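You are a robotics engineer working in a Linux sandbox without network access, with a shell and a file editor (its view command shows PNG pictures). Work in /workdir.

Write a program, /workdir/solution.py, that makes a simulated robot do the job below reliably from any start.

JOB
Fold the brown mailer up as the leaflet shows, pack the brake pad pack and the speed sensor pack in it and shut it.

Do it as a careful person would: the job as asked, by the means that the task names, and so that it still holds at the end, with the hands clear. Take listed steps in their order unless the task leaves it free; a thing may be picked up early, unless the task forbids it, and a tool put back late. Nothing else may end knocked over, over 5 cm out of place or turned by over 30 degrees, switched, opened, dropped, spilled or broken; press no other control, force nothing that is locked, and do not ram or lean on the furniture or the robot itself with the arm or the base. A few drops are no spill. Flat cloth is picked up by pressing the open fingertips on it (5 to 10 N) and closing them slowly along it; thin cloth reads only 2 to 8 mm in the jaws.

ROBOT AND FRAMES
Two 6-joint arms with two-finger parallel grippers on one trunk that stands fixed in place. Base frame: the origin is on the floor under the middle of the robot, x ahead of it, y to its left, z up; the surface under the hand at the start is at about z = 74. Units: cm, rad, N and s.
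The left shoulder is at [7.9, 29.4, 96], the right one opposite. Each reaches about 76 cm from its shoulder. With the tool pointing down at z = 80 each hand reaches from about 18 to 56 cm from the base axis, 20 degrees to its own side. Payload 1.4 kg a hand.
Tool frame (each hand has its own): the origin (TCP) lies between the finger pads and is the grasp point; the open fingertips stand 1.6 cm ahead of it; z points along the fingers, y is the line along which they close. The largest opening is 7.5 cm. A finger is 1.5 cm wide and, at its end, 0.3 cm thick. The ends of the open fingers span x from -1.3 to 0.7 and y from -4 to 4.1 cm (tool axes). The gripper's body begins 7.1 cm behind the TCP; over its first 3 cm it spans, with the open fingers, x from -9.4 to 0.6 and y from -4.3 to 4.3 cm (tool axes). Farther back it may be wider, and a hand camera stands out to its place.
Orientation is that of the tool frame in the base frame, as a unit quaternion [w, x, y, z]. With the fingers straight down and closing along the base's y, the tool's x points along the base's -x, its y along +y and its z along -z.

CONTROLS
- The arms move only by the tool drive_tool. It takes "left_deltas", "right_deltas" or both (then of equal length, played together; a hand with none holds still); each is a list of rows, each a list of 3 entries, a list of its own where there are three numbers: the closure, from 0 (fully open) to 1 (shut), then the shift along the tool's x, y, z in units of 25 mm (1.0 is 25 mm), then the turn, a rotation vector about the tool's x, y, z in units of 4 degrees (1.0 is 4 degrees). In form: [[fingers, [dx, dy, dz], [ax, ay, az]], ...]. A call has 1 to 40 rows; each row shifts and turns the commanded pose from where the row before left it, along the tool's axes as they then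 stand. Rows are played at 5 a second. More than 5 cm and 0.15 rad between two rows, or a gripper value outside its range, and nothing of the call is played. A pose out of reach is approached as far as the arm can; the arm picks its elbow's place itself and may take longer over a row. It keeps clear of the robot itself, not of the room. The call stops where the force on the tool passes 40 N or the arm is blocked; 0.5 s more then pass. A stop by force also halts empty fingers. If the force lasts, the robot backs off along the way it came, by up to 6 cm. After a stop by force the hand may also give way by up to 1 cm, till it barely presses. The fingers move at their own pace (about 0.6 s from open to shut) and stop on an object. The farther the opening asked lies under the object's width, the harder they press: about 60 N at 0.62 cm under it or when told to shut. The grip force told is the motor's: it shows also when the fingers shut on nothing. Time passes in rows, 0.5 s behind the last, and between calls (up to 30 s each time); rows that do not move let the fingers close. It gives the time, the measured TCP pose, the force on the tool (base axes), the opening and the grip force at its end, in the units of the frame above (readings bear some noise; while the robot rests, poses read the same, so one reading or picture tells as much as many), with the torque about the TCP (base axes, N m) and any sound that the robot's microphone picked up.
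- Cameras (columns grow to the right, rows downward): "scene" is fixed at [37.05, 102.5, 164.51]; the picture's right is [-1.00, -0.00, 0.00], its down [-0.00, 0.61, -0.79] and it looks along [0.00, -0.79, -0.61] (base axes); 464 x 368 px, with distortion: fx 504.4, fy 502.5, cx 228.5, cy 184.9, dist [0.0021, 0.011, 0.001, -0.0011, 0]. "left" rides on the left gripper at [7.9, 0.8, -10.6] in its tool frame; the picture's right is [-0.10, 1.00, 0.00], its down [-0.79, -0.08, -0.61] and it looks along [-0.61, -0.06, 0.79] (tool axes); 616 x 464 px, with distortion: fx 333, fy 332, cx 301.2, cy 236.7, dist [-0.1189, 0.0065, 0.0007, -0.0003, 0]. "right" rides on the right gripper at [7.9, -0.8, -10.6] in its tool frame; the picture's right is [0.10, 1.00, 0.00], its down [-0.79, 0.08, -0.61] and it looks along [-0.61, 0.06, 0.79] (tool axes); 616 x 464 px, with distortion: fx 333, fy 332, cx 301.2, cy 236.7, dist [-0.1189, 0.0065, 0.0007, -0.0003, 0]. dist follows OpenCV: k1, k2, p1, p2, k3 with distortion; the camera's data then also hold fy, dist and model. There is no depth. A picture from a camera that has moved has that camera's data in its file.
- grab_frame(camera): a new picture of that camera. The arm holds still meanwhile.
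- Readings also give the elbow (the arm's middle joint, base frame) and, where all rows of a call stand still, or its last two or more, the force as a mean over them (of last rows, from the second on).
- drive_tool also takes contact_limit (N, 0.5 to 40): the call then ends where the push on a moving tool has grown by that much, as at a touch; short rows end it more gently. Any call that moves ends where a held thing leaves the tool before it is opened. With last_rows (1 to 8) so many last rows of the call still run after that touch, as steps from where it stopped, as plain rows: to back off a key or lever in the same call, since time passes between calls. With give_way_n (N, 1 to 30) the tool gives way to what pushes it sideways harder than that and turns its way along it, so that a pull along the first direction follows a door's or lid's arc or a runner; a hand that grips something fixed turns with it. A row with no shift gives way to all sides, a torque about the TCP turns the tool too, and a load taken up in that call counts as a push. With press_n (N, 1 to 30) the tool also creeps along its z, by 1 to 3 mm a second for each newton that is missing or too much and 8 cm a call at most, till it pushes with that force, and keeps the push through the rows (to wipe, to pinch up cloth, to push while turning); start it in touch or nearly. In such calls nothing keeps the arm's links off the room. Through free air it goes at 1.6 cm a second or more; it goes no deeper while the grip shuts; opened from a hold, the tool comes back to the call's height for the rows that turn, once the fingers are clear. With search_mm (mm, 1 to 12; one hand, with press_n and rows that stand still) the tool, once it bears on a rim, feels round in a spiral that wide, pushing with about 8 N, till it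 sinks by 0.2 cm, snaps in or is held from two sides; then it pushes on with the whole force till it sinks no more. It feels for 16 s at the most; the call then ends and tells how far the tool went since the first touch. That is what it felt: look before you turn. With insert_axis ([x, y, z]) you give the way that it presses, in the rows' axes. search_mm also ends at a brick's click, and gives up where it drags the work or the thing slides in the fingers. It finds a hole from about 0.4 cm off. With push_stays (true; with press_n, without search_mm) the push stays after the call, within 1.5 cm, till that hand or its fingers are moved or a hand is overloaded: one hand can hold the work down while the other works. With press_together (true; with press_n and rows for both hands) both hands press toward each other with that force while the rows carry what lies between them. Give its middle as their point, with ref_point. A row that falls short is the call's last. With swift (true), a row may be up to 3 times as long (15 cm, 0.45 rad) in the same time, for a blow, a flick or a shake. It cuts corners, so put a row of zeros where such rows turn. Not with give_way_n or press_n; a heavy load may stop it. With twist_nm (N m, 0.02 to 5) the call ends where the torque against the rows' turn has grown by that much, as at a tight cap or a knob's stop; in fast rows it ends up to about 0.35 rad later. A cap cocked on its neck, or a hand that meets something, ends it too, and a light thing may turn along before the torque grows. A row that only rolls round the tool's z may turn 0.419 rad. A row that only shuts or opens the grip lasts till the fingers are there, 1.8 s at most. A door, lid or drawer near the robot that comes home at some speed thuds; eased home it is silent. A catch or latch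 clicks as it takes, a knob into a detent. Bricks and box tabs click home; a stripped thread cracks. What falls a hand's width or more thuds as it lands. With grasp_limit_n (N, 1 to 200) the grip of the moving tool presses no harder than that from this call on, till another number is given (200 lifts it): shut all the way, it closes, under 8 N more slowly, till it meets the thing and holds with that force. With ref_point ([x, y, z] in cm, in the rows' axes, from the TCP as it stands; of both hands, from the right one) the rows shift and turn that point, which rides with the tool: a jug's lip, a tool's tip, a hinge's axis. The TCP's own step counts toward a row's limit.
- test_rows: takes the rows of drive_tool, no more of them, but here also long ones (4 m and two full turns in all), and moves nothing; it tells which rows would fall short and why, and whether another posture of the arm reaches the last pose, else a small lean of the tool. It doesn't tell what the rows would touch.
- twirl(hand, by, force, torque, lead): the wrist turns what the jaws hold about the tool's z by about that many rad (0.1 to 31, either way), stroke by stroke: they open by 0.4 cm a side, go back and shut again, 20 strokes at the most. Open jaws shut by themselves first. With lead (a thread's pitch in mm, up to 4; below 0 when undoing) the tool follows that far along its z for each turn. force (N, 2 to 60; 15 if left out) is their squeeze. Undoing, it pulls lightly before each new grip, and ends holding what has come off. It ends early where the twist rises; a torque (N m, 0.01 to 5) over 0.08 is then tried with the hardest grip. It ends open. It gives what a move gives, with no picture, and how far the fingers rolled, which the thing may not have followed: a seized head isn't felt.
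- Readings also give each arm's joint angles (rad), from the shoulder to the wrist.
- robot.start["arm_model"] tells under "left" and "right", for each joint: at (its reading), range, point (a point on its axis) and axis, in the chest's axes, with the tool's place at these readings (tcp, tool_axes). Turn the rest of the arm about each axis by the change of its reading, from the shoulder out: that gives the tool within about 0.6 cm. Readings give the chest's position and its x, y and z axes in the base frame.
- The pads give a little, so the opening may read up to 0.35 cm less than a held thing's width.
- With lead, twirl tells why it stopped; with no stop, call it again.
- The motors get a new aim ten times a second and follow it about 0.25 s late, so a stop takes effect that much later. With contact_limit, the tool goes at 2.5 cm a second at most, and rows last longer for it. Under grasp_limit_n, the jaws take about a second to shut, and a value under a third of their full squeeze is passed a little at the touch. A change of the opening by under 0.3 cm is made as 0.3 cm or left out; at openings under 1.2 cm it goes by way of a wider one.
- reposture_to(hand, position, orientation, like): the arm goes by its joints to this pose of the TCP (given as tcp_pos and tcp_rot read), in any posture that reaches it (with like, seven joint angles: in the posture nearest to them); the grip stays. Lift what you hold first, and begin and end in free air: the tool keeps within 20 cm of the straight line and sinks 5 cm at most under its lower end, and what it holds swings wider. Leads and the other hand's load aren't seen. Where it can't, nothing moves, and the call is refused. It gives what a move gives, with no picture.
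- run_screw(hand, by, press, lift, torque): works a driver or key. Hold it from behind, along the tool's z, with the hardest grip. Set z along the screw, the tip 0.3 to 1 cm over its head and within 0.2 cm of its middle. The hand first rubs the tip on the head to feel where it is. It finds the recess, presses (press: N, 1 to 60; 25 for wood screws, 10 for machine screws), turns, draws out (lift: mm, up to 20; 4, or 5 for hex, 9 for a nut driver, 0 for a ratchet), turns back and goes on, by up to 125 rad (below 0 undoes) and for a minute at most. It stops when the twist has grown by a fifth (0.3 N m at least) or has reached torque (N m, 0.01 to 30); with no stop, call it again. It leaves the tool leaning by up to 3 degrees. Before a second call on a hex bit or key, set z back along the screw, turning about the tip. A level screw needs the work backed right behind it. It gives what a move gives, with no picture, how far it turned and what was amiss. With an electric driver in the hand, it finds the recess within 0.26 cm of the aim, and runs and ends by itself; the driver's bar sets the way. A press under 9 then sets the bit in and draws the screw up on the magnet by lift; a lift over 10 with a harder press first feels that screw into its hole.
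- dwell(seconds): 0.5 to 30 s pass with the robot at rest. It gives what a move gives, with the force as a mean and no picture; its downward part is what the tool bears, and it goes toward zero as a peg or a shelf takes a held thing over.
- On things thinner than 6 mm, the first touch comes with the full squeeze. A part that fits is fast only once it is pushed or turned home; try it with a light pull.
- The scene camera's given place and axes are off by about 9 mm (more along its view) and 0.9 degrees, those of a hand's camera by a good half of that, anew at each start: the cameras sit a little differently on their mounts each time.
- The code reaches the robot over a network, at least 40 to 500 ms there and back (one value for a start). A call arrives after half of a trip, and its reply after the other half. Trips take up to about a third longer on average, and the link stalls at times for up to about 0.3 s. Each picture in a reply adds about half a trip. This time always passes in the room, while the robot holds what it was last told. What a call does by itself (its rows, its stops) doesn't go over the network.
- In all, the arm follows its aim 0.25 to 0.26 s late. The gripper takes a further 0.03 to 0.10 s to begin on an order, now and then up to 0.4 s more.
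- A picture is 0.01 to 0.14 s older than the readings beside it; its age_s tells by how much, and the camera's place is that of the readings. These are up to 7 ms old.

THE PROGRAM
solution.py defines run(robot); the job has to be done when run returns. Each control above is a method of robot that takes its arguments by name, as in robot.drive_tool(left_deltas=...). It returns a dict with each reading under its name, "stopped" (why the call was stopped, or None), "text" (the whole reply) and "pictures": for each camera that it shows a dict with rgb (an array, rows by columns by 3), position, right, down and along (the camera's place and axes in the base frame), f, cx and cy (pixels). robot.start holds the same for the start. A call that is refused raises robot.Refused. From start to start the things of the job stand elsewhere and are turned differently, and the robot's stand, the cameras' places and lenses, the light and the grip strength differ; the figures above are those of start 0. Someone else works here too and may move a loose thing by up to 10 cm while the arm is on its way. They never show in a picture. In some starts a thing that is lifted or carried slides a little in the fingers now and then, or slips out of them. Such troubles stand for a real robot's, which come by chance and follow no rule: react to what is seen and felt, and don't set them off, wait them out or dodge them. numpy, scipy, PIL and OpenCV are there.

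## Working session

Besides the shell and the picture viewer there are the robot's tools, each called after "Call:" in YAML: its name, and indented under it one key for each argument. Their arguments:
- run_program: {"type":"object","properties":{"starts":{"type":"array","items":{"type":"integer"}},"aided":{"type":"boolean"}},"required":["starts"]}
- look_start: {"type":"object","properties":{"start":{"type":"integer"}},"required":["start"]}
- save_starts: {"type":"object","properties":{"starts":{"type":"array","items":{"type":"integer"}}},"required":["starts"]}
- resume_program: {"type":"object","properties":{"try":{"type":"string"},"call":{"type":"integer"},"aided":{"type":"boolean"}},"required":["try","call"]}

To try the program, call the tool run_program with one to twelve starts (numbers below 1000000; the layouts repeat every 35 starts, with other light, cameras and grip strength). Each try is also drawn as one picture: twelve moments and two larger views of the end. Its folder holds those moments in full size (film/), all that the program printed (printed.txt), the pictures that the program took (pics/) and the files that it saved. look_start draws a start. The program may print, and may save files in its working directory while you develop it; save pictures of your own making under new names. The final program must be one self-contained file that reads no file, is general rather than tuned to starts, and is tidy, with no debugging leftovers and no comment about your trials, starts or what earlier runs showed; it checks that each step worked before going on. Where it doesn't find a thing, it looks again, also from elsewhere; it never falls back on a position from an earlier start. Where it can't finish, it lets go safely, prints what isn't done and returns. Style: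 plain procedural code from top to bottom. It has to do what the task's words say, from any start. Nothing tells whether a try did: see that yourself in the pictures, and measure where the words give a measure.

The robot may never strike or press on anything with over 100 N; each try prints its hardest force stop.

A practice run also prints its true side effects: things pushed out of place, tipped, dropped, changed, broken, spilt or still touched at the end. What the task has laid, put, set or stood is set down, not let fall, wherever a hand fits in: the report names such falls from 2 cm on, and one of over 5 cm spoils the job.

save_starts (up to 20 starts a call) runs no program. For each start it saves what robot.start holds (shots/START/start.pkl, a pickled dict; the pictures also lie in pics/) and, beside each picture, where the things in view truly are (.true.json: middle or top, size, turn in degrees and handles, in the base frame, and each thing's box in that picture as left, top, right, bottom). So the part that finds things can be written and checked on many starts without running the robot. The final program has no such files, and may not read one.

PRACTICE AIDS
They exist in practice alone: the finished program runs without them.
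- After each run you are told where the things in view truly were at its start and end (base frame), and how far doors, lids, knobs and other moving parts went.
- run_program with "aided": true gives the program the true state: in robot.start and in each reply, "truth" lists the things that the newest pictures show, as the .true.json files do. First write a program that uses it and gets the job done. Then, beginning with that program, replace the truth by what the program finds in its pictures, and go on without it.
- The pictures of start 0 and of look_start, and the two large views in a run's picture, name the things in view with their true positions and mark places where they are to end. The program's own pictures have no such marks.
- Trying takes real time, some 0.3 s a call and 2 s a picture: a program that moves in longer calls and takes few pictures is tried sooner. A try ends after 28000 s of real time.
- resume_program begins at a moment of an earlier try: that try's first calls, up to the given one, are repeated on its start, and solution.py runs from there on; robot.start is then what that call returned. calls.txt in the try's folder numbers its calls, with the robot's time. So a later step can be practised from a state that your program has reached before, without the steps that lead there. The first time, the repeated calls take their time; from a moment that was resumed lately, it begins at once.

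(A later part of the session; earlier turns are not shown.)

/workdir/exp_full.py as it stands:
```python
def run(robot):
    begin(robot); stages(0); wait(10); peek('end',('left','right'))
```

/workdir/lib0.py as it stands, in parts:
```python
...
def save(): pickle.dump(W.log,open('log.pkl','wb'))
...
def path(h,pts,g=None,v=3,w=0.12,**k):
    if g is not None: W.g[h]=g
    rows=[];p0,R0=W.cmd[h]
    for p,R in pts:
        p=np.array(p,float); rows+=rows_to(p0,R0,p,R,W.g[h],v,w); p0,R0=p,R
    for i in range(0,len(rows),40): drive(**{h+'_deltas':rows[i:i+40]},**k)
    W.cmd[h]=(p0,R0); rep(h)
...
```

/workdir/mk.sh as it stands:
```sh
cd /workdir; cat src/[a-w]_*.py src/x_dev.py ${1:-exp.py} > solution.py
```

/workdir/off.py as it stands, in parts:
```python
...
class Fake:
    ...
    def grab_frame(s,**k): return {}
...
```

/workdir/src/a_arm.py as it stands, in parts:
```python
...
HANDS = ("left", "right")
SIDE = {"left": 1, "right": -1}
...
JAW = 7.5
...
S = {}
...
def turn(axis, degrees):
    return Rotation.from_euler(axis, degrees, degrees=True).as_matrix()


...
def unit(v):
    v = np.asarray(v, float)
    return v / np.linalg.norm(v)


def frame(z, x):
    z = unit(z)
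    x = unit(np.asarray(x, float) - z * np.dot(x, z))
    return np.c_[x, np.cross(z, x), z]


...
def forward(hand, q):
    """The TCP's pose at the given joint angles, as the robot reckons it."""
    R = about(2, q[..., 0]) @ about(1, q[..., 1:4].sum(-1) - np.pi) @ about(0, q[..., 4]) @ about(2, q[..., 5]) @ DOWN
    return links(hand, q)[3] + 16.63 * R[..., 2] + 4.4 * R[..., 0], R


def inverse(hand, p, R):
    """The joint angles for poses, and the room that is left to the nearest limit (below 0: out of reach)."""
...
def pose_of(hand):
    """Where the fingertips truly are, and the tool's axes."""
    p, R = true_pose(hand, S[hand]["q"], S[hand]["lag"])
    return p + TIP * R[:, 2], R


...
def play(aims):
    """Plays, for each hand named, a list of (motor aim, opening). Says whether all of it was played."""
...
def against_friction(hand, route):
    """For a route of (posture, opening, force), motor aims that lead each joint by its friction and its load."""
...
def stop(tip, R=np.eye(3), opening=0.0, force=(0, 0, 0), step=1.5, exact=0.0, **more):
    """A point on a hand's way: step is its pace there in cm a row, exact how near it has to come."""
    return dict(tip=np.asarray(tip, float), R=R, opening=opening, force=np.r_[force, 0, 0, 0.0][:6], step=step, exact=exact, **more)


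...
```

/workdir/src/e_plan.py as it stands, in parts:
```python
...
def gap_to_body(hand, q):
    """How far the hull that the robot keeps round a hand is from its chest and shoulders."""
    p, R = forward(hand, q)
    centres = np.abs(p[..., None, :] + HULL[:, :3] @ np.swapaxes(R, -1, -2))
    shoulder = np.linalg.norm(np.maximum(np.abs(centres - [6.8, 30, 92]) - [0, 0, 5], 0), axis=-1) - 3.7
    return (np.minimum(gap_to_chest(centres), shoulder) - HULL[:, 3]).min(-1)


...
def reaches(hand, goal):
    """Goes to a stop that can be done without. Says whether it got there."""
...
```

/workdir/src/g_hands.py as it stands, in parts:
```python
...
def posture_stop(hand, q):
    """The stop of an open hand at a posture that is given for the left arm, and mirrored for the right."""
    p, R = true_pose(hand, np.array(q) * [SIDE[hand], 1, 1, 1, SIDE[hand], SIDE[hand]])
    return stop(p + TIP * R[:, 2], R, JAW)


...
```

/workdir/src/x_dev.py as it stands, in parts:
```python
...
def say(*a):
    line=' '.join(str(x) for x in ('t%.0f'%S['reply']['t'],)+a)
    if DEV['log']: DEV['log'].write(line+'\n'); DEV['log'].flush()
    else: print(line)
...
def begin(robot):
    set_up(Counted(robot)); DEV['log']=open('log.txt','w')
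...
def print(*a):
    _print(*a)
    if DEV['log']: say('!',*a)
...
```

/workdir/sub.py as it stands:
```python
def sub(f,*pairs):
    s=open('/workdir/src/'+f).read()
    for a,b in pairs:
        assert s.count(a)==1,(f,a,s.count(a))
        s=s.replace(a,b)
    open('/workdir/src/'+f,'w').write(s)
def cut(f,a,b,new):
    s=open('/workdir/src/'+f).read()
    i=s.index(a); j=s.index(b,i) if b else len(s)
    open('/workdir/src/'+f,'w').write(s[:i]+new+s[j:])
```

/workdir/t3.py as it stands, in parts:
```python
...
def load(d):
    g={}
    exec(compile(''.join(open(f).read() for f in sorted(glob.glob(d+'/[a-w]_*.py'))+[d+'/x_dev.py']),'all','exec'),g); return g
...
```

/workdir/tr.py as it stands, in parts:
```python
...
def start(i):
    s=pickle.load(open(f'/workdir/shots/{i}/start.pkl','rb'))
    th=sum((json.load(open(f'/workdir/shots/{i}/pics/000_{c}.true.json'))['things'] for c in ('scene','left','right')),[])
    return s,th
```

```bash
cd /workdir && python3 -c "
from PIL import Image
ims=[Image.open('runs/160_start43/pics/000_%s.png'%c).convert('RGB') for c in ('scene','left','right')]
W=Image.new('RGB',(1232,464*2))
W.paste(ims[0].resize((585,464)),(0,0));W.paste(ims[1],(0,464));W.paste(ims[2],(616,464));W.save('v/a.png')"; cat src/h_find.py; sed -n 1,114p src/m_job.py; head -20 runs/159_start43/log.txt | cut -c1-200; head -12 runs/157_start43/log.txt | cut -c1-200
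```

```text
# ---------------------------------------------------------------- finding things

def from_above(views):
    """Maps of the table's plane: light, yellow, red, card, and whether it was seen."""
    total = np.zeros((5,) + GRID.shape[:2])
    for view in views:
        uv, rays = project(view, GRID), GRID - view["p"]
        ahead = rays @ view["R"][:, 2] > 0.55 * np.linalg.norm(rays, axis=-1)
        weight = ahead * (sample(view["clear"], uv) > 0.99) * (40 / np.linalg.norm(rays, axis=-1)) ** 6
        total += weight * np.array([sample(view[layer], uv) for layer in ("light", "yellow", "red", "card")] + [1 + 0 * weight])
    return total / (total[4] + 1e-9)


def look_round(headings):
    """Views from high up; each hand turns outward through some headings for as long as it sees the table go on.

    An arm that has leaves close by on its outer side swings no farther out from then on.
    """
    def high(hand, heading, pitch):
        swing = min(heading, heading if heading > 0.9 else 0.25, widest_swing(hand))
        return posture_stop(hand, [swing, -0.2 * pitch, 1.68 - 0.6 * pitch, 1.46 - 0.2 * pitch, pitch * np.sin(heading - swing), heading - swing])

    for hand in sorted(HANDS, key=lambda hand: SIDE[hand] * pose_of(hand)[0][1]):
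        get_to(hand, high(hand, headings[0], 0))
    views = []
    for hand in HANDS:
        for k, heading in enumerate(headings):
            ahead = ([6, 30] + np.outer(range(25, 50), [np.cos(0.85 * heading), np.sin(0.85 * heading)])) * [1, SIDE[hand]]
            light, _, _, _, seen = from_above(views)
            if k and np.mean(((light > -0.9) * seen)[cell(ahead)]) < 0.25 or heading > S[hand]["outmost"] + 1.5:
                break
            for pitch in (0.36, 0) if k % 2 else (0, 0.36):
                reaches(hand, high(hand, heading, pitch))
                views.append(look(hand))
                leaves = (views[-1]["red"] < -0.18) & (views[-1]["yellow"] > 0.15)
                if leaves[:, ::-SIDE[hand]][:, :200].mean() > 0.012:
                    S[hand]["outmost"] = min(heading, S[hand]["outmost"])
    return [developed(view) for view in views]


def find_blank(views):
    """The pose at which the flat blank's shape covers the most card, and how well it matches there."""
    _, _, _, card, seen = from_above(views)
    votes, found = (np.clip(4 * card - 2, -1, 1) * seen).astype(np.float32), []
    for heading in range(-180, 180, 4):
        shape = np.zeros((260, 260), np.float32)
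        for panel in PANELS.values():
            corners = panel["corners"] @ turn("z", heading)[:2, :2].T
            cv2.fillPoly(shape, [(4 * corners[:, ::-1] + 130).astype(np.int32)], 1)
        shape = cv2.resize(shape, (65, 65), interpolation=cv2.INTER_AREA)
        match = cv2.filter2D(votes, -1, shape, borderType=cv2.BORDER_CONSTANT) / shape.sum()
        found.append((match.max(), *GRID.reshape(-1, 3)[match.argmax(), :2], heading))
    return np.array(max(found)[1:]), max(found)[0]


def map_table(views):
    """Notes how far each place is inside the table's edge, and how far from things that are no part of the job."""
    light, yellow, red, _, seen = from_above(views)
    blank = np.min([gap for _, gap in gaps_to_card(to_mailer(GRID), FLAT)], 0) < 2.5
    plain = (light > -0.5) & (seen > 0.5) & (np.hypot(yellow, red) < 0.09)
    S["inside"] = -distance_out(hull_of(largest(opened(plain | blank & (yellow > 0.2), 5))))
    foreign = opened(~blank & (yellow > 0.12) & (yellow > red), 2)
    count, labels = cv2.connectedComponents(grown(foreign, 13).astype(np.uint8))
    things = [hull_of(foreign & (labels == k)) for k in range(1, count) if foreign[labels == k].sum() > 40]
    S["apart"] = distance_out(np.any(things + [0 * blank], 0)) - 4


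def sight_pack(name, view, floor=TABLE, held=False):
    """A pack's pose from the outline of its colour in a view, with by how many cm that misses. One that is held may hang askew."""
    pixels = np.argwhere(view["paints"][name])[:, ::-1]
    if len(pixels) < 40:
        return {"miss": 99}
    places = on_level(view, pixels, floor + 1.5)
    near = (np.linalg.norm(places - view["p"], axis=1) < 90) & ((S["inside"][cell(places)] > -12) | held)
    near &= near.any() and np.linalg.norm(places - np.median(places[near], 0), axis=1) < 9
    if near.sum() < 40:
        return {"miss": 99}
    ways, pixels = np.array([np.cos(np.arange(24) * np.pi / 12), np.sin(np.arange(24) * np.pi / 12)]), pixels[near]
    extent, middle = (pixels @ ways).max(0) - 0.4, places[near].mean(0)
    pixel, sights = np.linalg.norm(middle - view["p"]) / view["f"], []
    # Where a wall of the mailer ends the outline, the pack may go on behind it.
    rays = rays_through(view, pixels[(pixels @ ways).argmax(0)] + ways.T * 0.6 / pixel) @ view["R"].T
    cut = np.abs(view["p"][2] + rays[:, 2] * first_hits(view["p"], rays, *placed(S["box"], S["folds"]))[1] - floor - 6) < 2

    def misses(x, size):
        corners = (np.array(list(np.ndindex(2, 2, 2))) - [0.5, 0.5, 0]) * size @ turn("yz", x[[4, 3]]).T + x[:3]
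        beyond = ((project(view, corners) @ ways).max(0) - extent) * pixel
        return np.r_[np.where(cut & (beyond > 0), 0.15, 1) * beyond, (x[2] - floor) * (0.4 if held else 2), x[4] * (0.005 if held else 1)]

    for size in (PACKS[name], PACKS[name][[0, 2, 1]]):
        for yaw in (0, 60, 120):
            best = least_squares(misses, [*middle[:2], floor, yaw, 0], x_scale=[1, 1, 1, 15, 15], max_nfev=15, args=(size,))
            sights.append({"at": best.x[:3], "yaw": best.x[3], "size": size, "miss": np.sqrt(np.mean(best.fun ** 2)) + pixel + 0.1 * (size[2] > 2)})
    return min(sights, key=lambda sight: sight["miss"])


def note_pack(name, views):
    """Notes where a pack lies, if one of some views shows it well; else it counts as lost."""
    sight = min([sight_pack(name, view) for view in views], key=lambda sight: sight["miss"])
    S["packs"].pop(name, None)
    if sight["miss"] < 0.8:
        S["packs"][name] = sight
    return name in S["packs"]


def patches(name, view):
    """The places on the table's level where a view shows a small patch of a pack's colour."""
    count, labels = cv2.connectedComponents(grown(view["paints"][name], 7).astype(np.uint8))
    spreads = [on_level(view, np.argwhere(view["paints"][name] & (labels == k))[:, ::-1], TABLE + 1) for k in range(1, count)]
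    return [places.mean(0) for places in sorted(spreads, key=len, reverse=True) if len(places) > 10 and places.std(0).max() < 4.5]


def seek_pack(name, views):
    """Finds a pack in some views, or by a close look at the patches of its colour in them and in the scene picture."""
    if note_pack(name, views):
        return True
    withdraw()
    tried = []
    for place in [place for view in [scene_view()] + views for place in patches(name, view)]:
        if len(tried) < 5 and S["inside"][cell(place)] > -15 and all(np.linalg.norm(place - other) > 7 for other in tried):
            way = [stop(to_mailer(place), opening=JAW)]
            plan = best_plan(way, overlooks(way[0]["tip"]))
            if plan:
                tried.append(place)
                travel(plan["hand"], in_room(plan, way)[0])
                if note_pack(name, [look(plan["hand"])]):
                    return True
    return False


SWEEPS = ((-0.8, -0.05, 0.7), (-0.45, 0.3, 1.0, 1.7))


def survey():
    """Finds the blank, the table and the packs, and with the blank as a gauge the arms' errors."""
    views, unknown = [], S["spread"]
    for headings in SWEEPS:
        views += look_round(headings)
        S["box"], match = find_blank(views)
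        S["spread"] = unknown
        if match > 0.35 and track(views, stir=2.5):
            for hand in HANDS:
                fit_fingers(hand, [view for view in views if view["hand"] == hand])
            views = [developed(view) for view in views]
            map_table(views)
            if all([seek_pack(name, views) for name in PACKS]):
                return
        S["box"] = np.array([200.0, 0, 0])
    raise Hitch("could not find the mailer and both packs")


# ---------------------------------------------------------------- the job

def fold(name):
    return S["folds"][name]


def bring_home(slack):
    achieve("bring the box home", lambda: near_to(S["home"], slack), lambda: carry_box(S["home"]), tries=6)


def bend(what, name, least, step, most=130, ease=0):
    """Works on one crease until it rests at some least angle, which is eased with each attempt."""
    def from_home():
        if S["attempt"]:
            bring_home(1.0)
        step()

    achieve(what, lambda: fold(name) >= least - ease * S["attempt"], from_home, {name: range(0, most + 1, 5)}, tries=5)


def lay_out():
    survey()
    choose_places()
    dev_note("places", S["first"], S["home"])
    withdraw()
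    for name in PACKS:
        achieve("set the %s aside" % name, lambda: name in S["packs"] and not in_the_way(S["packs"][name]["at"]), lambda: park(name))
    achieve("turn the blank", lambda: near_to(S["first"], 4) and room_for_walls(S["box"]) > 0.4, lambda: drag_blank(S["first"]), tries=10)
    track(views_round(5))


def fold_front_and_back():
    shapes = [(share * angle, angle) for share in (0, 1) for angle in range(0, 96, 5)]
    achieve("raise the front and back walls", lambda: min(fold("front"), fold("back")) - fold("base") > 40, raise_walls,
            {("base", "back"): shapes, "back": (), "front": range(0, 96, 5)}, tries=6)
    bring_home(2.5)
    bend("stand the front wall up", "front", 86, lambda: overbend_front(1), ease=2)


def fold_ears():
    bring_home(3.5)
    for name in ("back ear+", "front ear+", "back ear-", "front ear-"):
        bend("fold the " + name[:-1], name, 78, lambda: fold_ear(name))


def lift_flap(side, least):
    bend("raise a side wall", "outer" + MARK[side], least, lambda: raise_side(side), 90)


def lock_side(side):
    def step():
        bring_home(2.5)
        lift_flap(side, 30)
        roll_side(side)

    flap = tuple(name + MARK[side] for name in ("outer", "top", "inner"))
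    shapes = [(90, 82, 98), (90, 70, 108)] + [(a, b, c) for a in (40, 55, 70, 85) for b in (5, 25, 45, 65) for c in (5, 25, 45, 65)]
    S["clicks"] = 0
    achieve("lock a side wall", lambda: S["clicks"] and rolled(side), step,
            {flap: shapes, **{name: () for name in flap}, "back": range(50, 95, 5), "wing" + MARK[side]: range(0, 80, 8)}, tries=6)
    fix({**dict(zip(flap, shapes[0])), "front ear" + MARK[side]: 90, "back ear" + MARK[side]: 90, "front": 89, "back": 90, "base": 0})


def fold_sides():
    for side in (-1, 1):
        lift_flap(side, 33)
    for side in (1, -1):
        lock_side(side)


def pack_both():
    for name, side in ((BRAKE, -1), (SENSOR, 1)):
        achieve("pack the " + name, lambda: stowed(name), lambda: put_in(name, side), tries=6)
        S["packs"].pop(name)


def fold_lid():
    bend("crease the tuck", "tuck", 25, crease_tuck)
    bend("fold the tuck", "tuck", 50, palm_tuck)
    for side in (-1, 1):
        bend("fold a wing", "wing" + MARK[side], 84, lambda: fold_wing(side))


def shut_lid():
    def step():
        if fold("lid") > 72:
            return press_lid()
        if fold("lid") < 25:
            bring_home(2.0)
        swing_lid()

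    shapes = [(lid, tuck) for lid in range(0, 66, 8) for tuck in (65, 80)] + [(lid, 178 - lid) for lid in range(70, 92, 3)]
    achieve("shut the lid", lid_is_shut, step, {("lid", "tuck"): shapes, "lid": (), "tuck": ()}, tries=5)


STAGES = (lay_out, fold_front_and_back, fold_ears, fold_sides, pack_both, fold_lid, shut_lid)


def run(robot):
    set_up(robot)
    left = list(STAGES)
    try:
        while left:
            left[0]()
            left.pop(0)
    except (Hitch, robot.Refused) as hitch:
        print("Stopped: %s. Not done: %s." % (hitch, ", ".join(stage.__name__.replace("_", " ") for stage in left)))
    for ending in (hands_off, withdraw) if left else (withdraw,):
        try:
            ending()
        except (Hitch, robot.Refused) as hitch:
            print("While taking the hands away: %s." % hitch)
t6 STOP row 11 (right hand): the force on the tool passed its limit at 58 N (the readin 
t6   at right [ 36.3 -24.7  95.3] [-163.7  -24.7   21.3] q [0.2 0.2 1.7 1.2 0.  0.5] F [-5.  -2.8 -2.8] want [0. 0. 0.] eadings are from after the stop); the commanded pose is now the measured one
t7 STOP row 4 (right hand): the arm was blocked (upper arm on something outside) 
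t7   at right [ 36.1 -27.1  96.4] [-163.9  -27.1   22.4] q [0.1 0.2 1.6 1.3 0.  0.4] F [0.  1.5 0.4] want [0. 0. 0.] the commanded pose is now the measured one
t7 bump right [ 13.8  19.7 159.3 126.4   1.4  40.8]
t9 STOP row 4 (right hand): the force on the tool passed its limit at 57 N (the reading 
t9   at right [ 33.7 -22.2  96.8] [-166.3  -22.2   22.8] q [ 0.4  0.1  1.7  1.2 -0.1  0.5] F [-4.1  0.7 -3.6] want [0. 0. 0.] adings are from after the stop); the commanded pose is now the measured on
t9 STOP row 1 (right hand): the arm was blocked (upper arm on something outside) 
t9   at right [ 34.2 -23.2  96.7] [-165.8  -23.2   22.7] q [ 0.3  0.1  1.7  1.2 -0.   0.5] F [0.4 2.6 1.4] want [0. 0. 0.] the commanded pose is now the measured one
t9 bump right [ 33.7  10.1 169.6 122.5  -4.9  49.6]
t11 STOP row 4 (right hand): the force on the tool passed its limit at 60 N (the reading 
t11   at right [ 33.3 -21.5  96.4] [-166.7  -21.5   22.4] q [ 0.4  0.1  1.7  1.2 -0.   0.5] F [-2.  -0.2 -2.6] want [0. 0. 0.] adings are from after the stop); the commanded pose is now the measured o
t13 STOP row 3 (right hand): the arm was blocked (upper arm on something outside) 
t13   at right [ 34.2 -23.3  97.4] [-165.8  -23.3   23.4] q [ 0.3  0.1  1.7  1.2 -0.1  0.5] F [-1.6 -1.5 -1.8] want [0. 0. 0.] the commanded pose is now the measured one
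t13 bump right [ 34.6   8.9 168.1 124.1  -5.6  49.2]
t14 STOP row 3 (right hand): the arm was blocked (upper arm on something outside) 
t14   at right [ 33.6 -22.8  97.3] [-166.4  -22.8   23.3] q [ 0.4  0.1  1.7  1.3 -0.   0.5] F [-2.2 -1.2 -2.1] want [0. 0. 0.] the commanded pose is now the measured one
t14 bump right [ 36.    8.6 168.8 125.3  -4.   50.8]
t15 GAVE UP the right arm was stopped on its way
t15 ! GAVE UP the right arm was stopped on its way
t5 STOP row 6 (right hand): the force on the tool passed its limit at 40 N (the reading 
t5   at right [ 36.8 -43.1  92.6] [-163.2  -43.1   18.6] q [-0.3  0.4  1.5  1.2  0.   0.6] F [-1.8  1.3 -0.4] want [0. 0. 0.] adings are from after the stop); the commanded pose is now the measured on
t5 knock right [-33.5  37.2 152.2 123.    1.8  60. ]
t9 STOP row 7 (right hand): the arm was blocked (forearm on something outside) 
t9   at right [ 26.4 -52.4  97.3] [-173.6  -52.4   23.3] q [-0.7  0.4  1.4  1.5 -0.1  0.6] F [ 3.   3.6 -2.9] want [0. 0. 0.] e commanded pose is now the measured one
t9 knock right [-66.3  35.1 140.7 149.1 -12.4  64.8]
t12 STOP row 6 (right hand): the arm was blocked (forearm on something outside) 
t12   at right [ 28.4 -51.7  96.6] [-171.6  -51.7   22.6] q [-0.7  0.3  1.5  1.4 -0.   0.5] F [-1.1 -5.7 -7.3] want [0. 0. 0.] e commanded pose is now the measured one
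t12 knock right [-68.6  27.8 148.7 135.3  -1.7  51.1]
t14 travel right 399 -0.10
t20 STOP  ["as the arm can: row 17 (row 17: the arm can't take that pose from this posture; short by 0.7 cm and 0.052 rad)"]
t20   at right [ 21.  -24.5 117.7] [-179.   -24.5   43.7] q [ 0.2 -1.   1.8  1.2  0.3  0.9] F [-0.4  0.4  1.8] want [0. 0. 0.] 
```

View /workdir/v/a.png

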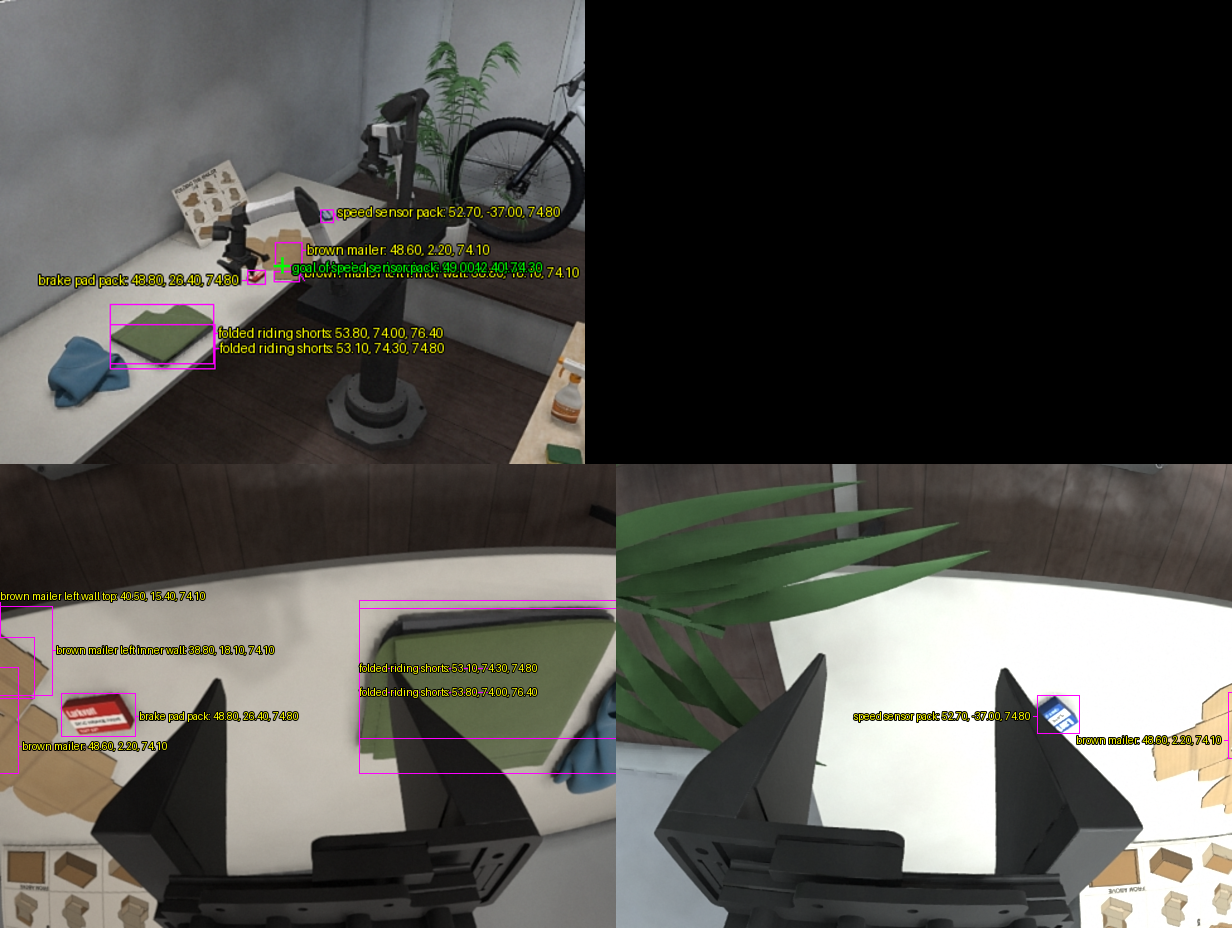

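Call:
save_starts:
  starts: [78,113,148,183,218,118,153,188,131,166,138,173,59,60,62,63,64,65,66,67]

```text
shots/78: start.pkl, pics/000_scene.true.json, pics/000_right.true.json, pics/000_left.true.json
shots/113: start.pkl, pics/000_scene.true.json, pics/000_right.true.json, pics/000_left.true.json
shots/148: start.pkl, pics/000_scene.true.json, pics/000_right.true.json, pics/000_left.true.json
shots/183: start.pkl, pics/000_scene.true.json, pics/000_right.true.json, pics/000_left.true.json
shots/218: start.pkl, pics/000_scene.true.json, pics/000_right.true.json, pics/000_left.true.json
shots/118: start.pkl, pics/000_scene.true.json, pics/000_right.true.json, pics/000_left.true.json
start 153: the simulator could not run this start; take another
shots/188: start.pkl, pics/000_scene.true.json, pics/000_right.true.json, pics/000_left.true.json
shots/131: start.pkl, pics/000_scene.true.json, pics/000_right.true.json, pics/000_left.true.json
shots/166: start.pkl, pics/000_scene.true.json, pics/000_right.true.json, pics/000_left.true.json
start 138: the simulator could not run this start; take another
shots/173: start.pkl, pics/000_scene.true.json, pics/000_right.true.json, pics/000_left.true.json
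shots/59: start.pkl, pics/000_scene.true.json, pics/000_right.true.json, pics/000_left.true.json
shots/60: start.pkl, pics/000_scene.true.json, pics/000_right.true.json, pics/000_left.true.json
shots/62: start.pkl, pics/000_scene.true.json, pics/000_right.true.json, pics/000_left.true.json
shots/63: start.pkl, pics/000_scene.true.json, pics/000_right.true.json, pics/000_left.true.json
shots/64: start.pkl, pics/000_scene.true.json, pics/000_right.true.json, pics/000_left.true.json
shots/65: start.pkl, pics/000_scene.true.json, pics/000_right.true.json, pics/000_left.true.json
shots/66: start.pkl, pics/000_scene.true.json, pics/000_right.true.json, pics/000_left.true.json
shots/67: start.pkl, pics/000_scene.true.json, pics/000_right.true.json, pics/000_left.true.json
```

```bash
cd /workdir && cat > sv.py <<'E'
import pickle,json,glob,sys,os,numpy as np
ns=sorted([int(os.path.basename(d)) for d in glob.glob('shots/*') if os.path.exists(d+'/start.pkl')],key=lambda n:(n%35,n))
sel=[int(a) for a in sys.argv[1:]]
for n in ns:
    if sel and n%35 not in sel: continue
    s=pickle.load(open(f'shots/{n}/start.pkl','rb'))
    m=None
    for c in ('scene','left','right'):
        t=json.load(open(f'shots/{n}/pics/000_{c}.true.json'))
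        t=t if isinstance(t,list) else t.get('things',t)
        for th in t:
            if th.get('name')=='brown mailer': m=th
    lv=[]
    for h in ('left','right'):
        a=s['pictures'][h]['rgb'].astype(float)+4
        red=np.log(a[...,0]/a[...,1]); yel=np.log(a[...,1]/a[...,2])
        lv.append(((red<-0.18)&(yel>0.15)).mean())
    print(n%35,n,'L',np.round(s['left_tcp_pos']),'R',np.round(s['right_tcp_pos']),m and (m.get('middle'),m.get('turn',m.get('turned'))),np.round(lv,3))
E
python3 sv.py 2>&1 | cut -c1-150
```

```text
0 0 L [34. 21. 97.] R [32. -8. 95.] (None, None) [0. 0.]
1 1 L [ 27.   5. 100.] R [ 33. -23.  99.] (None, None) [0.    0.001]
2 2 L [32. 10. 95.] R [ 36. -17.  95.] (None, None) [0. 0.]
3 3 L [27. 45. 99.] R [ 31. -13.  95.] (None, None) [0. 0.]
4 4 L [31. 34. 95.] R [ 29. -39.  98.] (None, None) [0. 0.]
5 5 L [32.  8. 95.] R [ 35. -17.  95.] (None, None) [0. 0.]
6 6 L [29. 41. 95.] R [ 27. -58.  95.] (None, None) [0.    0.134]
7 7 L [28. -1. 95.] R [ 26. -34.  95.] (None, None) [0. 0.]
8 8 L [27. 46. 99.] R [ 35. -17.  95.] (None, None) [0. 0.]
8 43 L [33. 52. 95.] R [ 32. -53.  95.] (None, None) [0.    0.137]
8 78 L [ 27.  46. 100.] R [ 32. -53.  97.] (None, None) [0.    0.117]
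8 113 L [27. 46. 99.] R [ 36. -16.  95.] (None, None) [0. 0.]
8 148 L [ 26.  46. 101.] R [ 35. -18.  95.] (None, None) [0. 0.]
8 183 L [33. 52. 95.] R [ 32. -52.  95.] (None, None) [0.    0.113]
8 218 L [ 27.  46. 101.] R [ 32. -53.  95.] (None, None) [0.    0.137]
9 9 L [ 30.  15. 100.] R [32. -8. 95.] (None, None) [0. 0.]
10 10 L [ 26.   9. 100.] R [ 29. -56.  95.] (None, None) [0.   0.01]
11 11 L [ 29.  42. 100.] R [ 38. -32.  95.] (None, None) [0. 0.]
12 12 L [35. 49. 95.] R [ 30. -55.  95.] (None, None) [0.    0.001]
13 13 L [32. 37. 98.] R [27.  4. 95.] (None, None) [0.    0.009]
13 118 L [32. 36. 95.] R [27.  4. 95.] (None, None) [0.   0.01]
13 188 L [30. 34. 99.] R [28.  1. 98.] (None, None) [0.   0.01]
14 14 L [35. 19. 95.] R [27. -5. 98.] (None, None) [0. 0.]
15 15 L [31. 35. 95.] R [ 33. -34. 102.] (None, None) [0. 0.]
16 16 L [35. 50. 95.] R [ 34. -20.  95.] (None, None) [0.021 0.   ]
17 17 L [26. 47. 99.] R [ 36. -16.  95.] (None, None) [0. 0.]
18 18 L [ 31.  24. 101.] R [32. -8. 95.] (None, None) [0. 0.]
19 19 L [35. 19. 95.] R [ 31. -11.  95.] (None, None) [0. 0.]
20 20 L [29. 17. 99.] R [27. -5. 99.] (None, None) [0. 0.]
21 21 L [ 30.  15. 102.] R [ 26. -47.  98.] (None, None) [0.    0.028]
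22 22 L [27. -2. 95.] R [ 27. -29. 101.] (None, None) [0. 0.]
23 23 L [31. 34. 95.] R [ 19. -63.  95.] (None, None) [0. 0.]
24 24 L [31. 12. 95.] R [ 27. -46. 102.] (None, None) [0.    0.088]
24 59 L [36. 17. 95.] R [ 33. -52.  95.] (None, None) [0.    0.047]
25 25 L [38. 30. 95.] R [26. -5. 95.] (None, None) [0. 0.]
25 60 L [ 31.  25. 102.] R [ 32. -10.  95.] (None, None) [0. 0.]
26 26 L [32. 41. 99.] R [27.  1. 95.] (None, None) [0.    0.016]
26 131 L [25. 31. 95.] R [28.  3. 95.] (None, None) [0.    0.015]
26 166 L [28. 36. 95.] R [28.  3. 95.] (None, None) [0.    0.011]
27 27 L [31. 34. 95.] R [ 16. -55.  99.] (None, None) [0. 0.]
27 62 L [31. 35. 95.] R [ 18. -63.  95.] (None, None) [0. 0.]
28 28 L [31. 54. 95.] R [ 32. -11.  98.] (None, None) [0. 0.]
28 63 L [31. 54. 95.] R [ 31. -12.  97.] (None, None) [0. 0.]
29 29 L [21. 51. 98.] R [27. -3. 95.] (None, None) [0. 0.]
29 64 L [ 21.  51. 102.] R [27. -6. 98.] (None, None) [0. 0.]
30 30 L [36. 17. 95.] R [ 32. -54.  95.] (None, None) [0.    0.001]
30 65 L [26.  8. 99.] R [ 25. -47.  98.] (None, None) [0.    0.004]
31 31 L [26. 47. 99.] R [ 31. -13.  95.] (None, None) [0. 0.]
31 66 L [35. 18. 95.] R [ 33. -51.  96.] (None, None) [0.    0.031]
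32 32 L [33.  9. 95.] R [ 35. -19.  95.] (None, None) [0. 0.]
32 67 L [31. 12. 95.] R [ 30. -14. 100.] (None, None) [0. 0.]
33 33 L [28. 38. 95.] R [28.  0. 95.] (None, None) [0.    0.013]
33 173 L [26. 30. 95.] R [27.  5. 95.] (None, None) [0.    0.009]
34 34 L [ 26.   7. 100.] R [ 34. -20.  95.] (None, None) [0. 0.]
```

```bash
cd /workdir && cat src/x_dev.py | head -135; cat exp.py | head -40
```

```text
import pickle, time, copy
np.set_printoptions(precision=1, suppress=True, linewidth=200)
NAMES={'front wall':'front','back wall':'back','lid':'lid','tuck flap':'tuck'}
for w,m in (('right','+'),('left','-')):
    NAMES.update({w+' front ear':'front ear'+m,w+' back ear':'back ear'+m,w+' lid wing':'wing'+m,w+' outer wall':'outer'+m,w+' wall top':'top'+m,w+' inner wall':'inner'+m})
DEV={'log':None,'adopt':False,'scene':False,'n':0}
def say(*a):
    line=' '.join(str(x) for x in ('t%.0f'%S['reply']['t'],)+a)
    if DEV['log']: DEV['log'].write(line+'\n'); DEV['log'].flush()
    else: print(line)
def dev_reply(reply):
    if DEV['log']:
        with open('trace.pkl','ab') as f: pickle.dump(dict(n=S['robot'].n,t=reply['t'],stopped=reply['stopped'],box=S['box'].copy(),**{h:dict(q=S[h]['q'].copy(),aim=S[h]['aim'].copy(),tip=to_mailer(pose_of(h)[0]),want=S[h]['force'].copy(),F=np.array(reply[h+'_wrist_force']),M=np.array(reply[h+'_ft_torque']),op=S[h]['opening'],asked=S[h]['asked'],sq=S[h]['squeeze']) for h in HANDS}),f)
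    if reply['stopped'] or 'out of reach' in reply['text']:
        say('STOP',(reply['stopped'] or '').split(';')[0][11:90],[l[-110:] for l in reply['text'].split('\n') if 'reach' in l] or '')
        if 'left the tool' not in (reply['stopped'] or ''):
            h='left' if 'left hand' in (reply['stopped'] or '') else 'right'
            say('  at',h,pose_of(h)[0],to_mailer(pose_of(h)[0]),'q',S[h]['q'],'F',np.array(reply[h+'_wrist_force']),'want',S[h]['force'][:3],(reply['stopped'] or '')[85:300])
    if reply.get('heard'): say('HEARD',reply['heard'])
def ang(R): return 'tilt%.0f az%.0f'%(np.degrees(np.arccos(np.clip(-R[2,2],-1,1))),np.degrees(np.arctan2(R[1,2],R[0,2])))
def dev_plan(p):
    o=p.get('other')
    if 'reply' in S: say('plan',p['hand'],'%.2f'%p['score'],p['shift'],ang(p['axes']),'| %s %s'%(o['shift'],ang(o['axes'])) if o and 'axes' in o else '')
def dev_lack(l): DEV['lack']=l
def dev_travel(hand,n):
    if DEV['lack']>0: say('travel',hand,n,'%.2f'%-DEV['lack'])
def dev_miss(h,goal,miss):
    e=np.linalg.norm(pose_of(h)[0]-goal['tip']); DEV.setdefault('miss',[]).append(e)
    if e>1.3 or S.get('misses'): say('miss',h[0],'%.2f'%e,(miss*1e3).round(),np.degrees(S[h]['q']).round())
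def dev_note(*a): say(*a)
def dev_step(what): mark(what)
def read_truth(r):
    return {t['name'].replace('brown mailer ','').replace('brown mailer','base'):t for t in r.get('truth') or []}
def rep(h,tag=''):
    o,B=box_frame(S['box']); a=S[h]
    say(tag,h[0],'tip',to_mailer(pose_of(h)[0]),'F',B.T@S['reply'][h+'_wrist_force'],'op',a['opening'],a['squeeze'])
_settle=settle
def settle(h,goal,*a,**k):
    if S.get('verbose',0)>1 and S.get('only',h)==h: say('   before settle',to_mailer(pose_of(h)[0])-to_mailer(goal['tip']))
    _settle(h,goal,*a,**k)
def dev_stop(h,goal):
    if S.get('verbose') and S.get('only',h)==h:
        rep(h,'%s'%to_mailer(goal['tip']))
        if (S['verbose']>2 or S.get('cam')) and (goal.get('touch') or goal.get('grip')): peek(cams=S.get('cam',(h,)))
class Counted:
    def __init__(s,robot,n=0): s.r=robot; s.last=robot.start; s.n=n; s.start=robot.start; s.Refused=robot.Refused
    def __getattr__(s,name):
        def call(**k):
            s.n+=1
            s.last=getattr(s.r,name)(**k)
            return s.last
        return call
def snapshot(): return copy.deepcopy({k:v for k,v in S.items() if k not in('robot','reply')})
def mark(tag):
    say('MARK',tag,'call',S['robot'].n)
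    pickle.dump(snapshot(),open('state_%d.pkl'%S['robot'].n,'wb'))
def run_dir(run):
    import glob
    return glob.glob('/workdir/runs/%s'%(run if isinstance(run,str) else '%03d_*'%run))[0]
def resume(robot,run,call):
    S.clear(); S.update(pickle.load(open(run_dir(run)+'/state_%d.pkl'%call,'rb')))
    S['robot']=Counted(robot,call); S['reply']=dict(robot.start); S.setdefault('fixed',{}); [S[h].setdefault('bumps',[]) for h in HANDS]; S['attempt']=0; S['verbose']=0; S.pop('only',0); S.pop('cam',0); DEV['log']=open('log.txt','w')
    old={h:S[h]['q'].copy() for h in HANDS}; wait(0.5)
    if max(np.abs(old[h]-S[h]['q']).max() for h in HANDS)>.015: say('REPLAY DIFFERS',[(S[h]['q']-old[h])*1e3 for h in HANDS])
def begin(robot):
    set_up(Counted(robot)); DEV['log']=open('log.txt','w')
CENTRES={'base':(0,0),'lid':(0,16.94),'tuck':(0,24.97),'back':(0,8.55),'front':(0,-8.5)}
for s_,m in ((1,'+'),(-1,'-')): CENTRES.update({n+m:(s_*x,y) for n,(x,y) in {'wing':(10.31,17.04),'front ear':(11.47,-8.42),'back ear':(11.47,8.45),'outer':(12.22,0),'top':(15.46,0),'inner':(18.57,0)}.items()})
def true_state(T,folds,box):
    folds=dict(folds); known={NAMES[n]:t['now'] for n,t in T.items() if n in NAMES}; folds.update(known)
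    pts={NAMES.get(n,n):np.array(t['centre']) for n,t in T.items() if n in NAMES or n=='base'}
    free=[n for n in folds if n not in known]; x0=np.array([folds[n] for n in free])
    if 'base' in T: box=np.r_[T['base']['centre'][:2],box[2]+wrap(T['base']['yaw']-box[2])]
    def res(x):
        o,B=box_frame(x[:3]); pl=folded(dict(folds,**dict(zip(free,x[3:]))))
        return np.concatenate([o+B@(pl[n][0]@np.r_[CENTRES[n],MID]+pl[n][1])-p for n,p in pts.items()]+[(x[3:]-x0)*.002,(x[:3]-box)*.002])
    r=least_squares(res,np.r_[box,x0]); folds.update(zip(free,r.x[3:]))
    if abs(folds['base'])<.8: folds['base']=0.
    return r.x[:3],folds,np.abs(r.fun).max()
def short(n): return n.replace('front ear','fe').replace('back ear','be')
def show(folds): return ' '.join('%s=%.0f'%(short(n),a) for n,a in folds.items() if abs(a)>1.5)
def peek(tag='',cams=('scene',),quiet=False):
    T={}
    for c in cams: T.update(read_truth(S['robot'].grab_frame(camera=c)))
    box,folds,e=true_state(T,S['folds'],S['box'])
    if not quiet: say('  TRUE',tag,box,show({n+'?'*(n!='base' and n not in [NAMES.get(k) for k in T]):a for n,a in folds.items() if tag or abs(a-S.get('shown',FLAT)[n])>1.5}))
    if not quiet: S['shown']={n:a if tag or abs(a-S.get('shown',FLAT)[n])>1.5 else S.get('shown',FLAT)[n] for n,a in folds.items()}
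    return box,folds
_view_of=view_of
def view_of(hand,picture):
    raw=dict(hand=hand,picture=dict(picture,rgb=cv2.imencode('.png',np.asarray(picture['rgb']))[1]),arms={h:{k:S[h][k] for k in('q','lag','opening')} for h in HANDS},truth=getattr(S['robot'],'last',{}).get('truth'),t=S['reply']['t'],call=S['robot'].n)
    v=_view_of(hand,picture); v['raw']=raw; return v
def cook(raw):
    for h in HANDS: S[h].update(raw['arms'][h])
    v=_view_of(raw['hand'],dict(raw['picture'],rgb=cv2.imdecode(raw['picture']['rgb'],1))); v['raw']=raw; return v
def compare(T,worked=()):
    if not T: return ''
    box,folds,e=true_state(T,S['folds'],S['box']); known=[NAMES[n] for n in T if n in NAMES]+['base']; wk=[n for k in worked or () for n in np.atleast_1d(k)]
    d=S['box']-box; d[2]=wrap(d[2])
    return 'err%s %s'%(d,' '.join('%s=%.0f/%.0f'%(short(n),S['folds'][n],folds[n]) for n in known if abs(S['folds'][n]-folds[n])>3 or n in wk and len(wk)<5))
_track=track
def track(views,worked=None,stir=1.0):
    before=snapshot(); t0=time.process_time(); ok=_track(views,worked,stir); T={}
    for v in views: T.update(read_truth(v['raw']))
    if DEV['scene']: T.update(read_truth(S['robot'].grab_frame(camera='scene')))
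    if DEV['log']:
        for k in ('inside','apart'): before.pop(k)
        pickle.dump(dict(S=before,raws=[v['raw'] for v in views],worked=worked,stir=stir,T=T),open('obs_%04d.pkl'%S['robot'].n,'wb'))
    say(' obs%d'%S['robot'].n,''.join(v['hand'][0] for v in views),'%.2f'%S['share'],'' if ok else 'LOST',S['box'],compare(T,worked) or ' '.join('%s=%.0f'%(short(n),S['folds'][n]) for k in worked or () for n in np.atleast_1d(k)),'cpu%.0f'%(time.process_time()-t0) if time.process_time()-t0>2 else '')
    return ok
_note_pack=note_pack
def note_pack(name,views):
    ok=_note_pack(name,views); T={}
    for v in views: T.update(read_truth(v['raw']))
    p=S['packs'].get(name)
    say(' pack',name[:5],(p['at'],round(p['yaw']),p['size'][2],round(p['miss'],2)) if ok else 'LOST',(T[name]['centre'],T[name]['yaw']) if name in T else '')
    return ok
def stages(first,last=99):
    try:
        for st in STAGES[first:last+1]:
            st(); say('DONE',st.__name__,show(S['folds'])); mark(st.__name__)
    except Hitch as e:
        say('GAVE UP',e); print('GAVE UP',e); hands_off()
    withdraw()
_print=print
def print(*a):
    _print(*a)
    if DEV['log']: say('!',*a)
def dev_share(s): S['share']=s
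CASES=[('153_start44',211,1)]
def run(robot):
    if robot.start['t']<1:
        begin(robot); stages(0,0); peek('end',('left','right')); return
    def t_of(r,c): return float([l for l in open(run_dir(r)+'/calls.txt') if l.split()[0]==str(c)][0].split()[1])
    r,c,st=min(CASES,key=lambda k:abs(t_of(*k[:2])-robot.start['t']))
    resume(robot,r,c)
    stages(st,3); peek('end',('left','right'))
```

```bash
cd /workdir && cat > exp_probe.py <<'E'
def run(robot):
    begin(robot)
    arm=S['right']; q0=arm['q'].copy()
    p=np.array([62.,5,112]); 
    best=None
    for roll in range(0,360,15):
        z=unit(np.array([20,-50,112])-p+[0,0,-35]); R=frame(z,[0,0,1])@turn('z',roll)
        for pp in (np.array([45.,10,108]),np.array([50.,10,108]),np.array([40.,5,110])):
            z=unit([-0.1,-1,-0.3]); R=frame(z,[0,0,1])@turn('z',roll)
            q,room=inverse('left',pp,R)
            c=R@np.array([-.61,-.06,.79]); sc=c@unit(np.array([20,-50,112])-pp)
            if room>0.05 and (best is None or sc>best[0]): best=(sc,pp,R)
    say(best and best[0])
    if best:
        reaches('left',stop(best[1],best[2],JAW)); S['robot'].grab_frame(camera='left')
    def go_q(q): return play({'right':against_friction('right',[(q,JAW,np.zeros(6))])})
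    for name,d in (('in',[1,0,0,0,0,-1]),('up',[0,0,-1,1,0,0]),('back',[0,-1,1,0,0,0]),('down',[0,0,1,-1,0,0]),('in+down',[1,0,.4,-.4,0,-1]),('in+back',[1,-1,1,0,0,-1]),('back+down',[0,-1,1.6,-.6,0,0])):
        d=np.array(d,float); k=0
        for k in range(1,21 if name not in('down','up') else 8):
            q=q0+d*0.05*k
            if forward('right',q)[0][2]<84 or gap_to_body('right',q)<1: break
            ok=go_q(q); miss=(q-arm['q'])*1e3
            if np.abs(miss[:3]).max()>8 or not ok: say(name,k,arm['q']*100,miss.round(),ok)
            if np.abs(miss[:3]).max()>20 or not ok:
                S['robot'].grab_frame(camera='left'); break
        say(name,'ended',k)
        play({'right':against_friction('right',[(q0+d*0.05*j,JAW,np.zeros(6)) for j in range(k-1,-1,-1)])})
E
sh mk.sh exp_probe.py
```

```text
(no output)
```

Call:
run_program:
  starts: [43]
  aided: true

```text
start 43: the program ran to its end; ended at 75 s after 79 calls; force stops 0; side effects: none; picture: runs/162_start43/film.png
truly, at the start (base frame, cm): brown mailer middle [48.6, 2.2, 74.1], turned -58.0 degrees; brake pad pack middle [48.8, 26.4, 74.8], turned 90.0 degrees; brown mailer inside top [49.0, 2.4, 74.3], turned -58.0 degrees; speed sensor pack middle [52.7, -37.0, 74.8], turned -38.0 degrees; folded riding shorts middle [53.8, 74.0, 76.4], turned -89.0 degrees; folded riding shorts middle [53.1, 74.3, 74.8], turned -91.0 degrees; brown mailer left inner wall middle [38.8, 18.1, 74.1], turned to 0.0 degrees (shut 90.0, open 0.0); brown mailer left wall top middle [40.5, 15.4, 74.1], turned to 0.0 degrees (shut 90.0, open 0.0)
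truly, at the end (base frame, cm): brown mailer middle [48.6, 2.2, 74.1], turned -58.0 degrees; brake pad pack middle [48.8, 26.4, 74.8], turned 90.0 degrees; brown mailer inside top [49.0, 2.4, 74.3], turned -58.0 degrees; speed sensor pack middle [52.7, -37.0, 74.8], turned -38.0 degrees; brown mailer left outer wall middle [42.2, 12.6, 74.1], turned to -0.0 degrees (shut 90.0, open 0.0); brown mailer left back ear middle [49.7, 16.4, 74.1], turned to 0.0 degrees (shut 90.0, open 0.0); brown mailer left inner wall middle [38.8, 18.1, 74.1], turned to 0.0 degrees (shut 90.0, open 0.0); brown mailer left front ear middle [35.4, 7.5, 74.1], turned to -0.0 degrees (shut 90.0, open 0.0); brown mailer back wall middle [55.9, 6.7, 74.1], turned to -0.0 degrees (shut 90.0, open 0.0); brown mailer front wall middle [41.4, -2.3, 74.1], turned to 0.0 degrees (shut 90.0, open 0.0); brown mailer left lid wing middle [57.7, 20.0, 74.1], turned to 0.0 degrees (shut 90.0, open 0.0); brown mailer lid middle [63.0, 11.2, 74.1], turned to -0.0 degrees (shut 90.0, open 0.0); brown mailer right outer wall middle [55.1, -8.2, 74.1], turned to -0.0 degrees (shut 90.0, open 0.0); brown mailer right back ear middle [61.8, -3.1, 74.1], turned to 0.0 degrees (shut 90.0, open 0.0); brown mailer right front ear middle [47.5, -12.0, 74.1], turned to -0.0 degrees (shut 90.0, open 0.0); brown mailer right wall top middle [56.8, -10.9, 74.1], turned to 0.0 degrees (shut 90.0, open 0.0)
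truly, parts that move: brown mailer left inner wall turns from 90 (shut) to 0 (open) degrees: 0 at the start, 0 to 0 on the way, 0 at the end; brown mailer left wall top turns from 90 (shut) to 0 (open) degrees: 0 at the start, 0 to 0 on the way, 0 at the end; brown mailer left outer wall turns from 90 (shut) to 0 (open) degrees: -0 at the start, -0 to -0 on the way, -0 at the end; brown mailer left back ear turns from 90 (shut) to 0 (open) degrees: 0 at the start, 0 to 0 on the way, 0 at the end; brown mailer left front ear turns from 90 (shut) to 0 (open) degrees: -0 at the start, -0 to -0 on the way, -0 at the end; brown mailer back wall turns from 90 (shut) to 0 (open) degrees: -0 at the start, -0 to -0 on the way, -0 at the end; brown mailer front wall turns from 90 (shut) to 0 (open) degrees: 0 at the start, 0 to 0 on the way, 0 at the end; brown mailer left lid wing turns from 90 (shut) to 0 (open) degrees: 0 at the start, 0 to 0 on the way, 0 at the end
```

```bash
cd /workdir && cut -c1-160 runs/162_start43/log.txt; ls runs/162_start43/pics
```

```text
t0 0.9780796558193261
t7 in 1 [-58.3  42.8 141.4 128.1  -0.2  57.4] [-8. -2.  0.  0.  0.  1.] True
t9 in 3 [-48.3  42.8 141.2 127.9  -0.   46.9] [-8. -2.  2.  2. -2.  6.] True
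t9 in 4 [-42.9  42.8 141.2 128.1  -0.5  42.1] [-12.  -2.   2.   0.   3.   4.] True
t10 in 5 [-38.   42.9 141.2 128.1  -0.5  37. ] [-11.  -3.   2.   0.   3.   5.] True
t18 in 15 [ 11.7  42.6 141.4 128.1   0.5 -12.7] [-8.  0.  0.  0. -7.  2.] True
t22 in ended 20
t29 up 4 [-64.1  42.6 123.9 144.5   0.9  62.7] [  0.   0. -25.  36. -11.  -2.] True
t29 up ended 4
t33 back 2 [-63.9  32.6 150.4 129.    0.5  62.8] [-2. -0. 10. -9. -7. -3.] True
t35 back 5 [-64.8  19.  165.6 126.9   0.9  64.2] [  7. -14.   8.  12. -11. -17.] True
t36 back 6 [-64.4  14.8 171.4 124.8  -0.7  64.2] [  3. -22.   0.  33.   5. -17.] True
t36 back ended 6
t43 down 7 [-63.9  42.4 175.4  93.   -0.2  62.3] [-2.  2. 10.  1.  0.  2.] True
t43 down ended 7
t46 in+down 1 [-59.   42.9 141.9 126.7  -0.2  57.8] [-1. -3. 15. -6.  0. -3.] True
t51 in+down 8 [-23.2  42.4 157.8 111.4  -0.3  21.6] [-9.  2. -4.  7.  1.  9.] True
t52 in+down 9 [-18.2  42.6 158.8 109.8  -0.   16.9] [-9.  0.  6.  3. -2.  6.] True
t54 in+down 12 [ -3.   42.6 164.6 104.    0.4   1.7] [-11.   0.   8.   1.  -6.   8.] True
t56 in+down 15 [ 11.9  42.6 171.7  97.2   0.5 -12.9] [-10.   0.  -3.   9.  -7.   4.] True
t57 in+down 16 [ 16.8  42.6 174.   94.9  -0.3 -18.2] [-9.  0. -6. 12.  1.  7.] True
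t60 in+down 20 [ 36.7  42.4 181.2  87.6  -0.5 -37.9] [-8.  2.  2.  5.  3.  4.] True
t60 in+down ended 20
t66 in+back 1 [-58.1  37.9 145.6 128.6  -0.3  57.4] [-10.  -3.   8.  -5.   1.   1.] True
t67 in+back 3 [-52.   29.3 156.6 125.   -0.3  52.7] [ 29. -17.  -2.  31.   1. -52.] True
t67 in+back ended 3
t70 back+down 2 [-64.1  32.8 156.4 122.9  -0.7  62. ] [ 0. -2. 10. -8.  5.  5.] True
t72 back+down 5 [-63.7  16.8 179.6 107.   -0.   63.5] [ -4.   8.  18.  61.  -2. -10.] True
t73 back+down 6 [-63.7  11.  186.8 100.5  -0.   63.2] [-4. 16. 26. 96. -2. -7.] True
t73 back+down ended 6
000_left.json
000_left.png
000_right.json
000_right.png
000_scene.json
000_scene.png
003_left.json
003_left.png
032_left.json
032_left.png
041_left.json
041_left.png
081_left.json
081_left.png
090_left.json
090_left.png
```

```bash
cd /workdir && python3 - <<'E'
exec(open('/workdir/sub.py').read())
sub('h_find.py',('''def look_round(headings):''','''def swing_in():
    """Arms that stand out to the side come round to the front as they are, so that they hook nothing that reaches under them."""
    for hand in HANDS:
        swing, *rest = S[hand]["q"] * [SIDE[hand], 1, 1, 1, SIDE[hand], SIDE[hand]]
        if swing > 0.1:
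            reaches(hand, posture_stop(hand, [0, *rest]))


def look_round(headings):'''),
('''    for hand in sorted(HANDS, key=lambda hand: SIDE[hand] * pose_of(hand)[0][1]):
        get_to''','''    swing_in()
    for hand in sorted(HANDS, key=lambda hand: SIDE[hand] * pose_of(hand)[0][1]):
        get_to'''))
E
sh mk.sh exp_full.py
```

```text
(no output)
```

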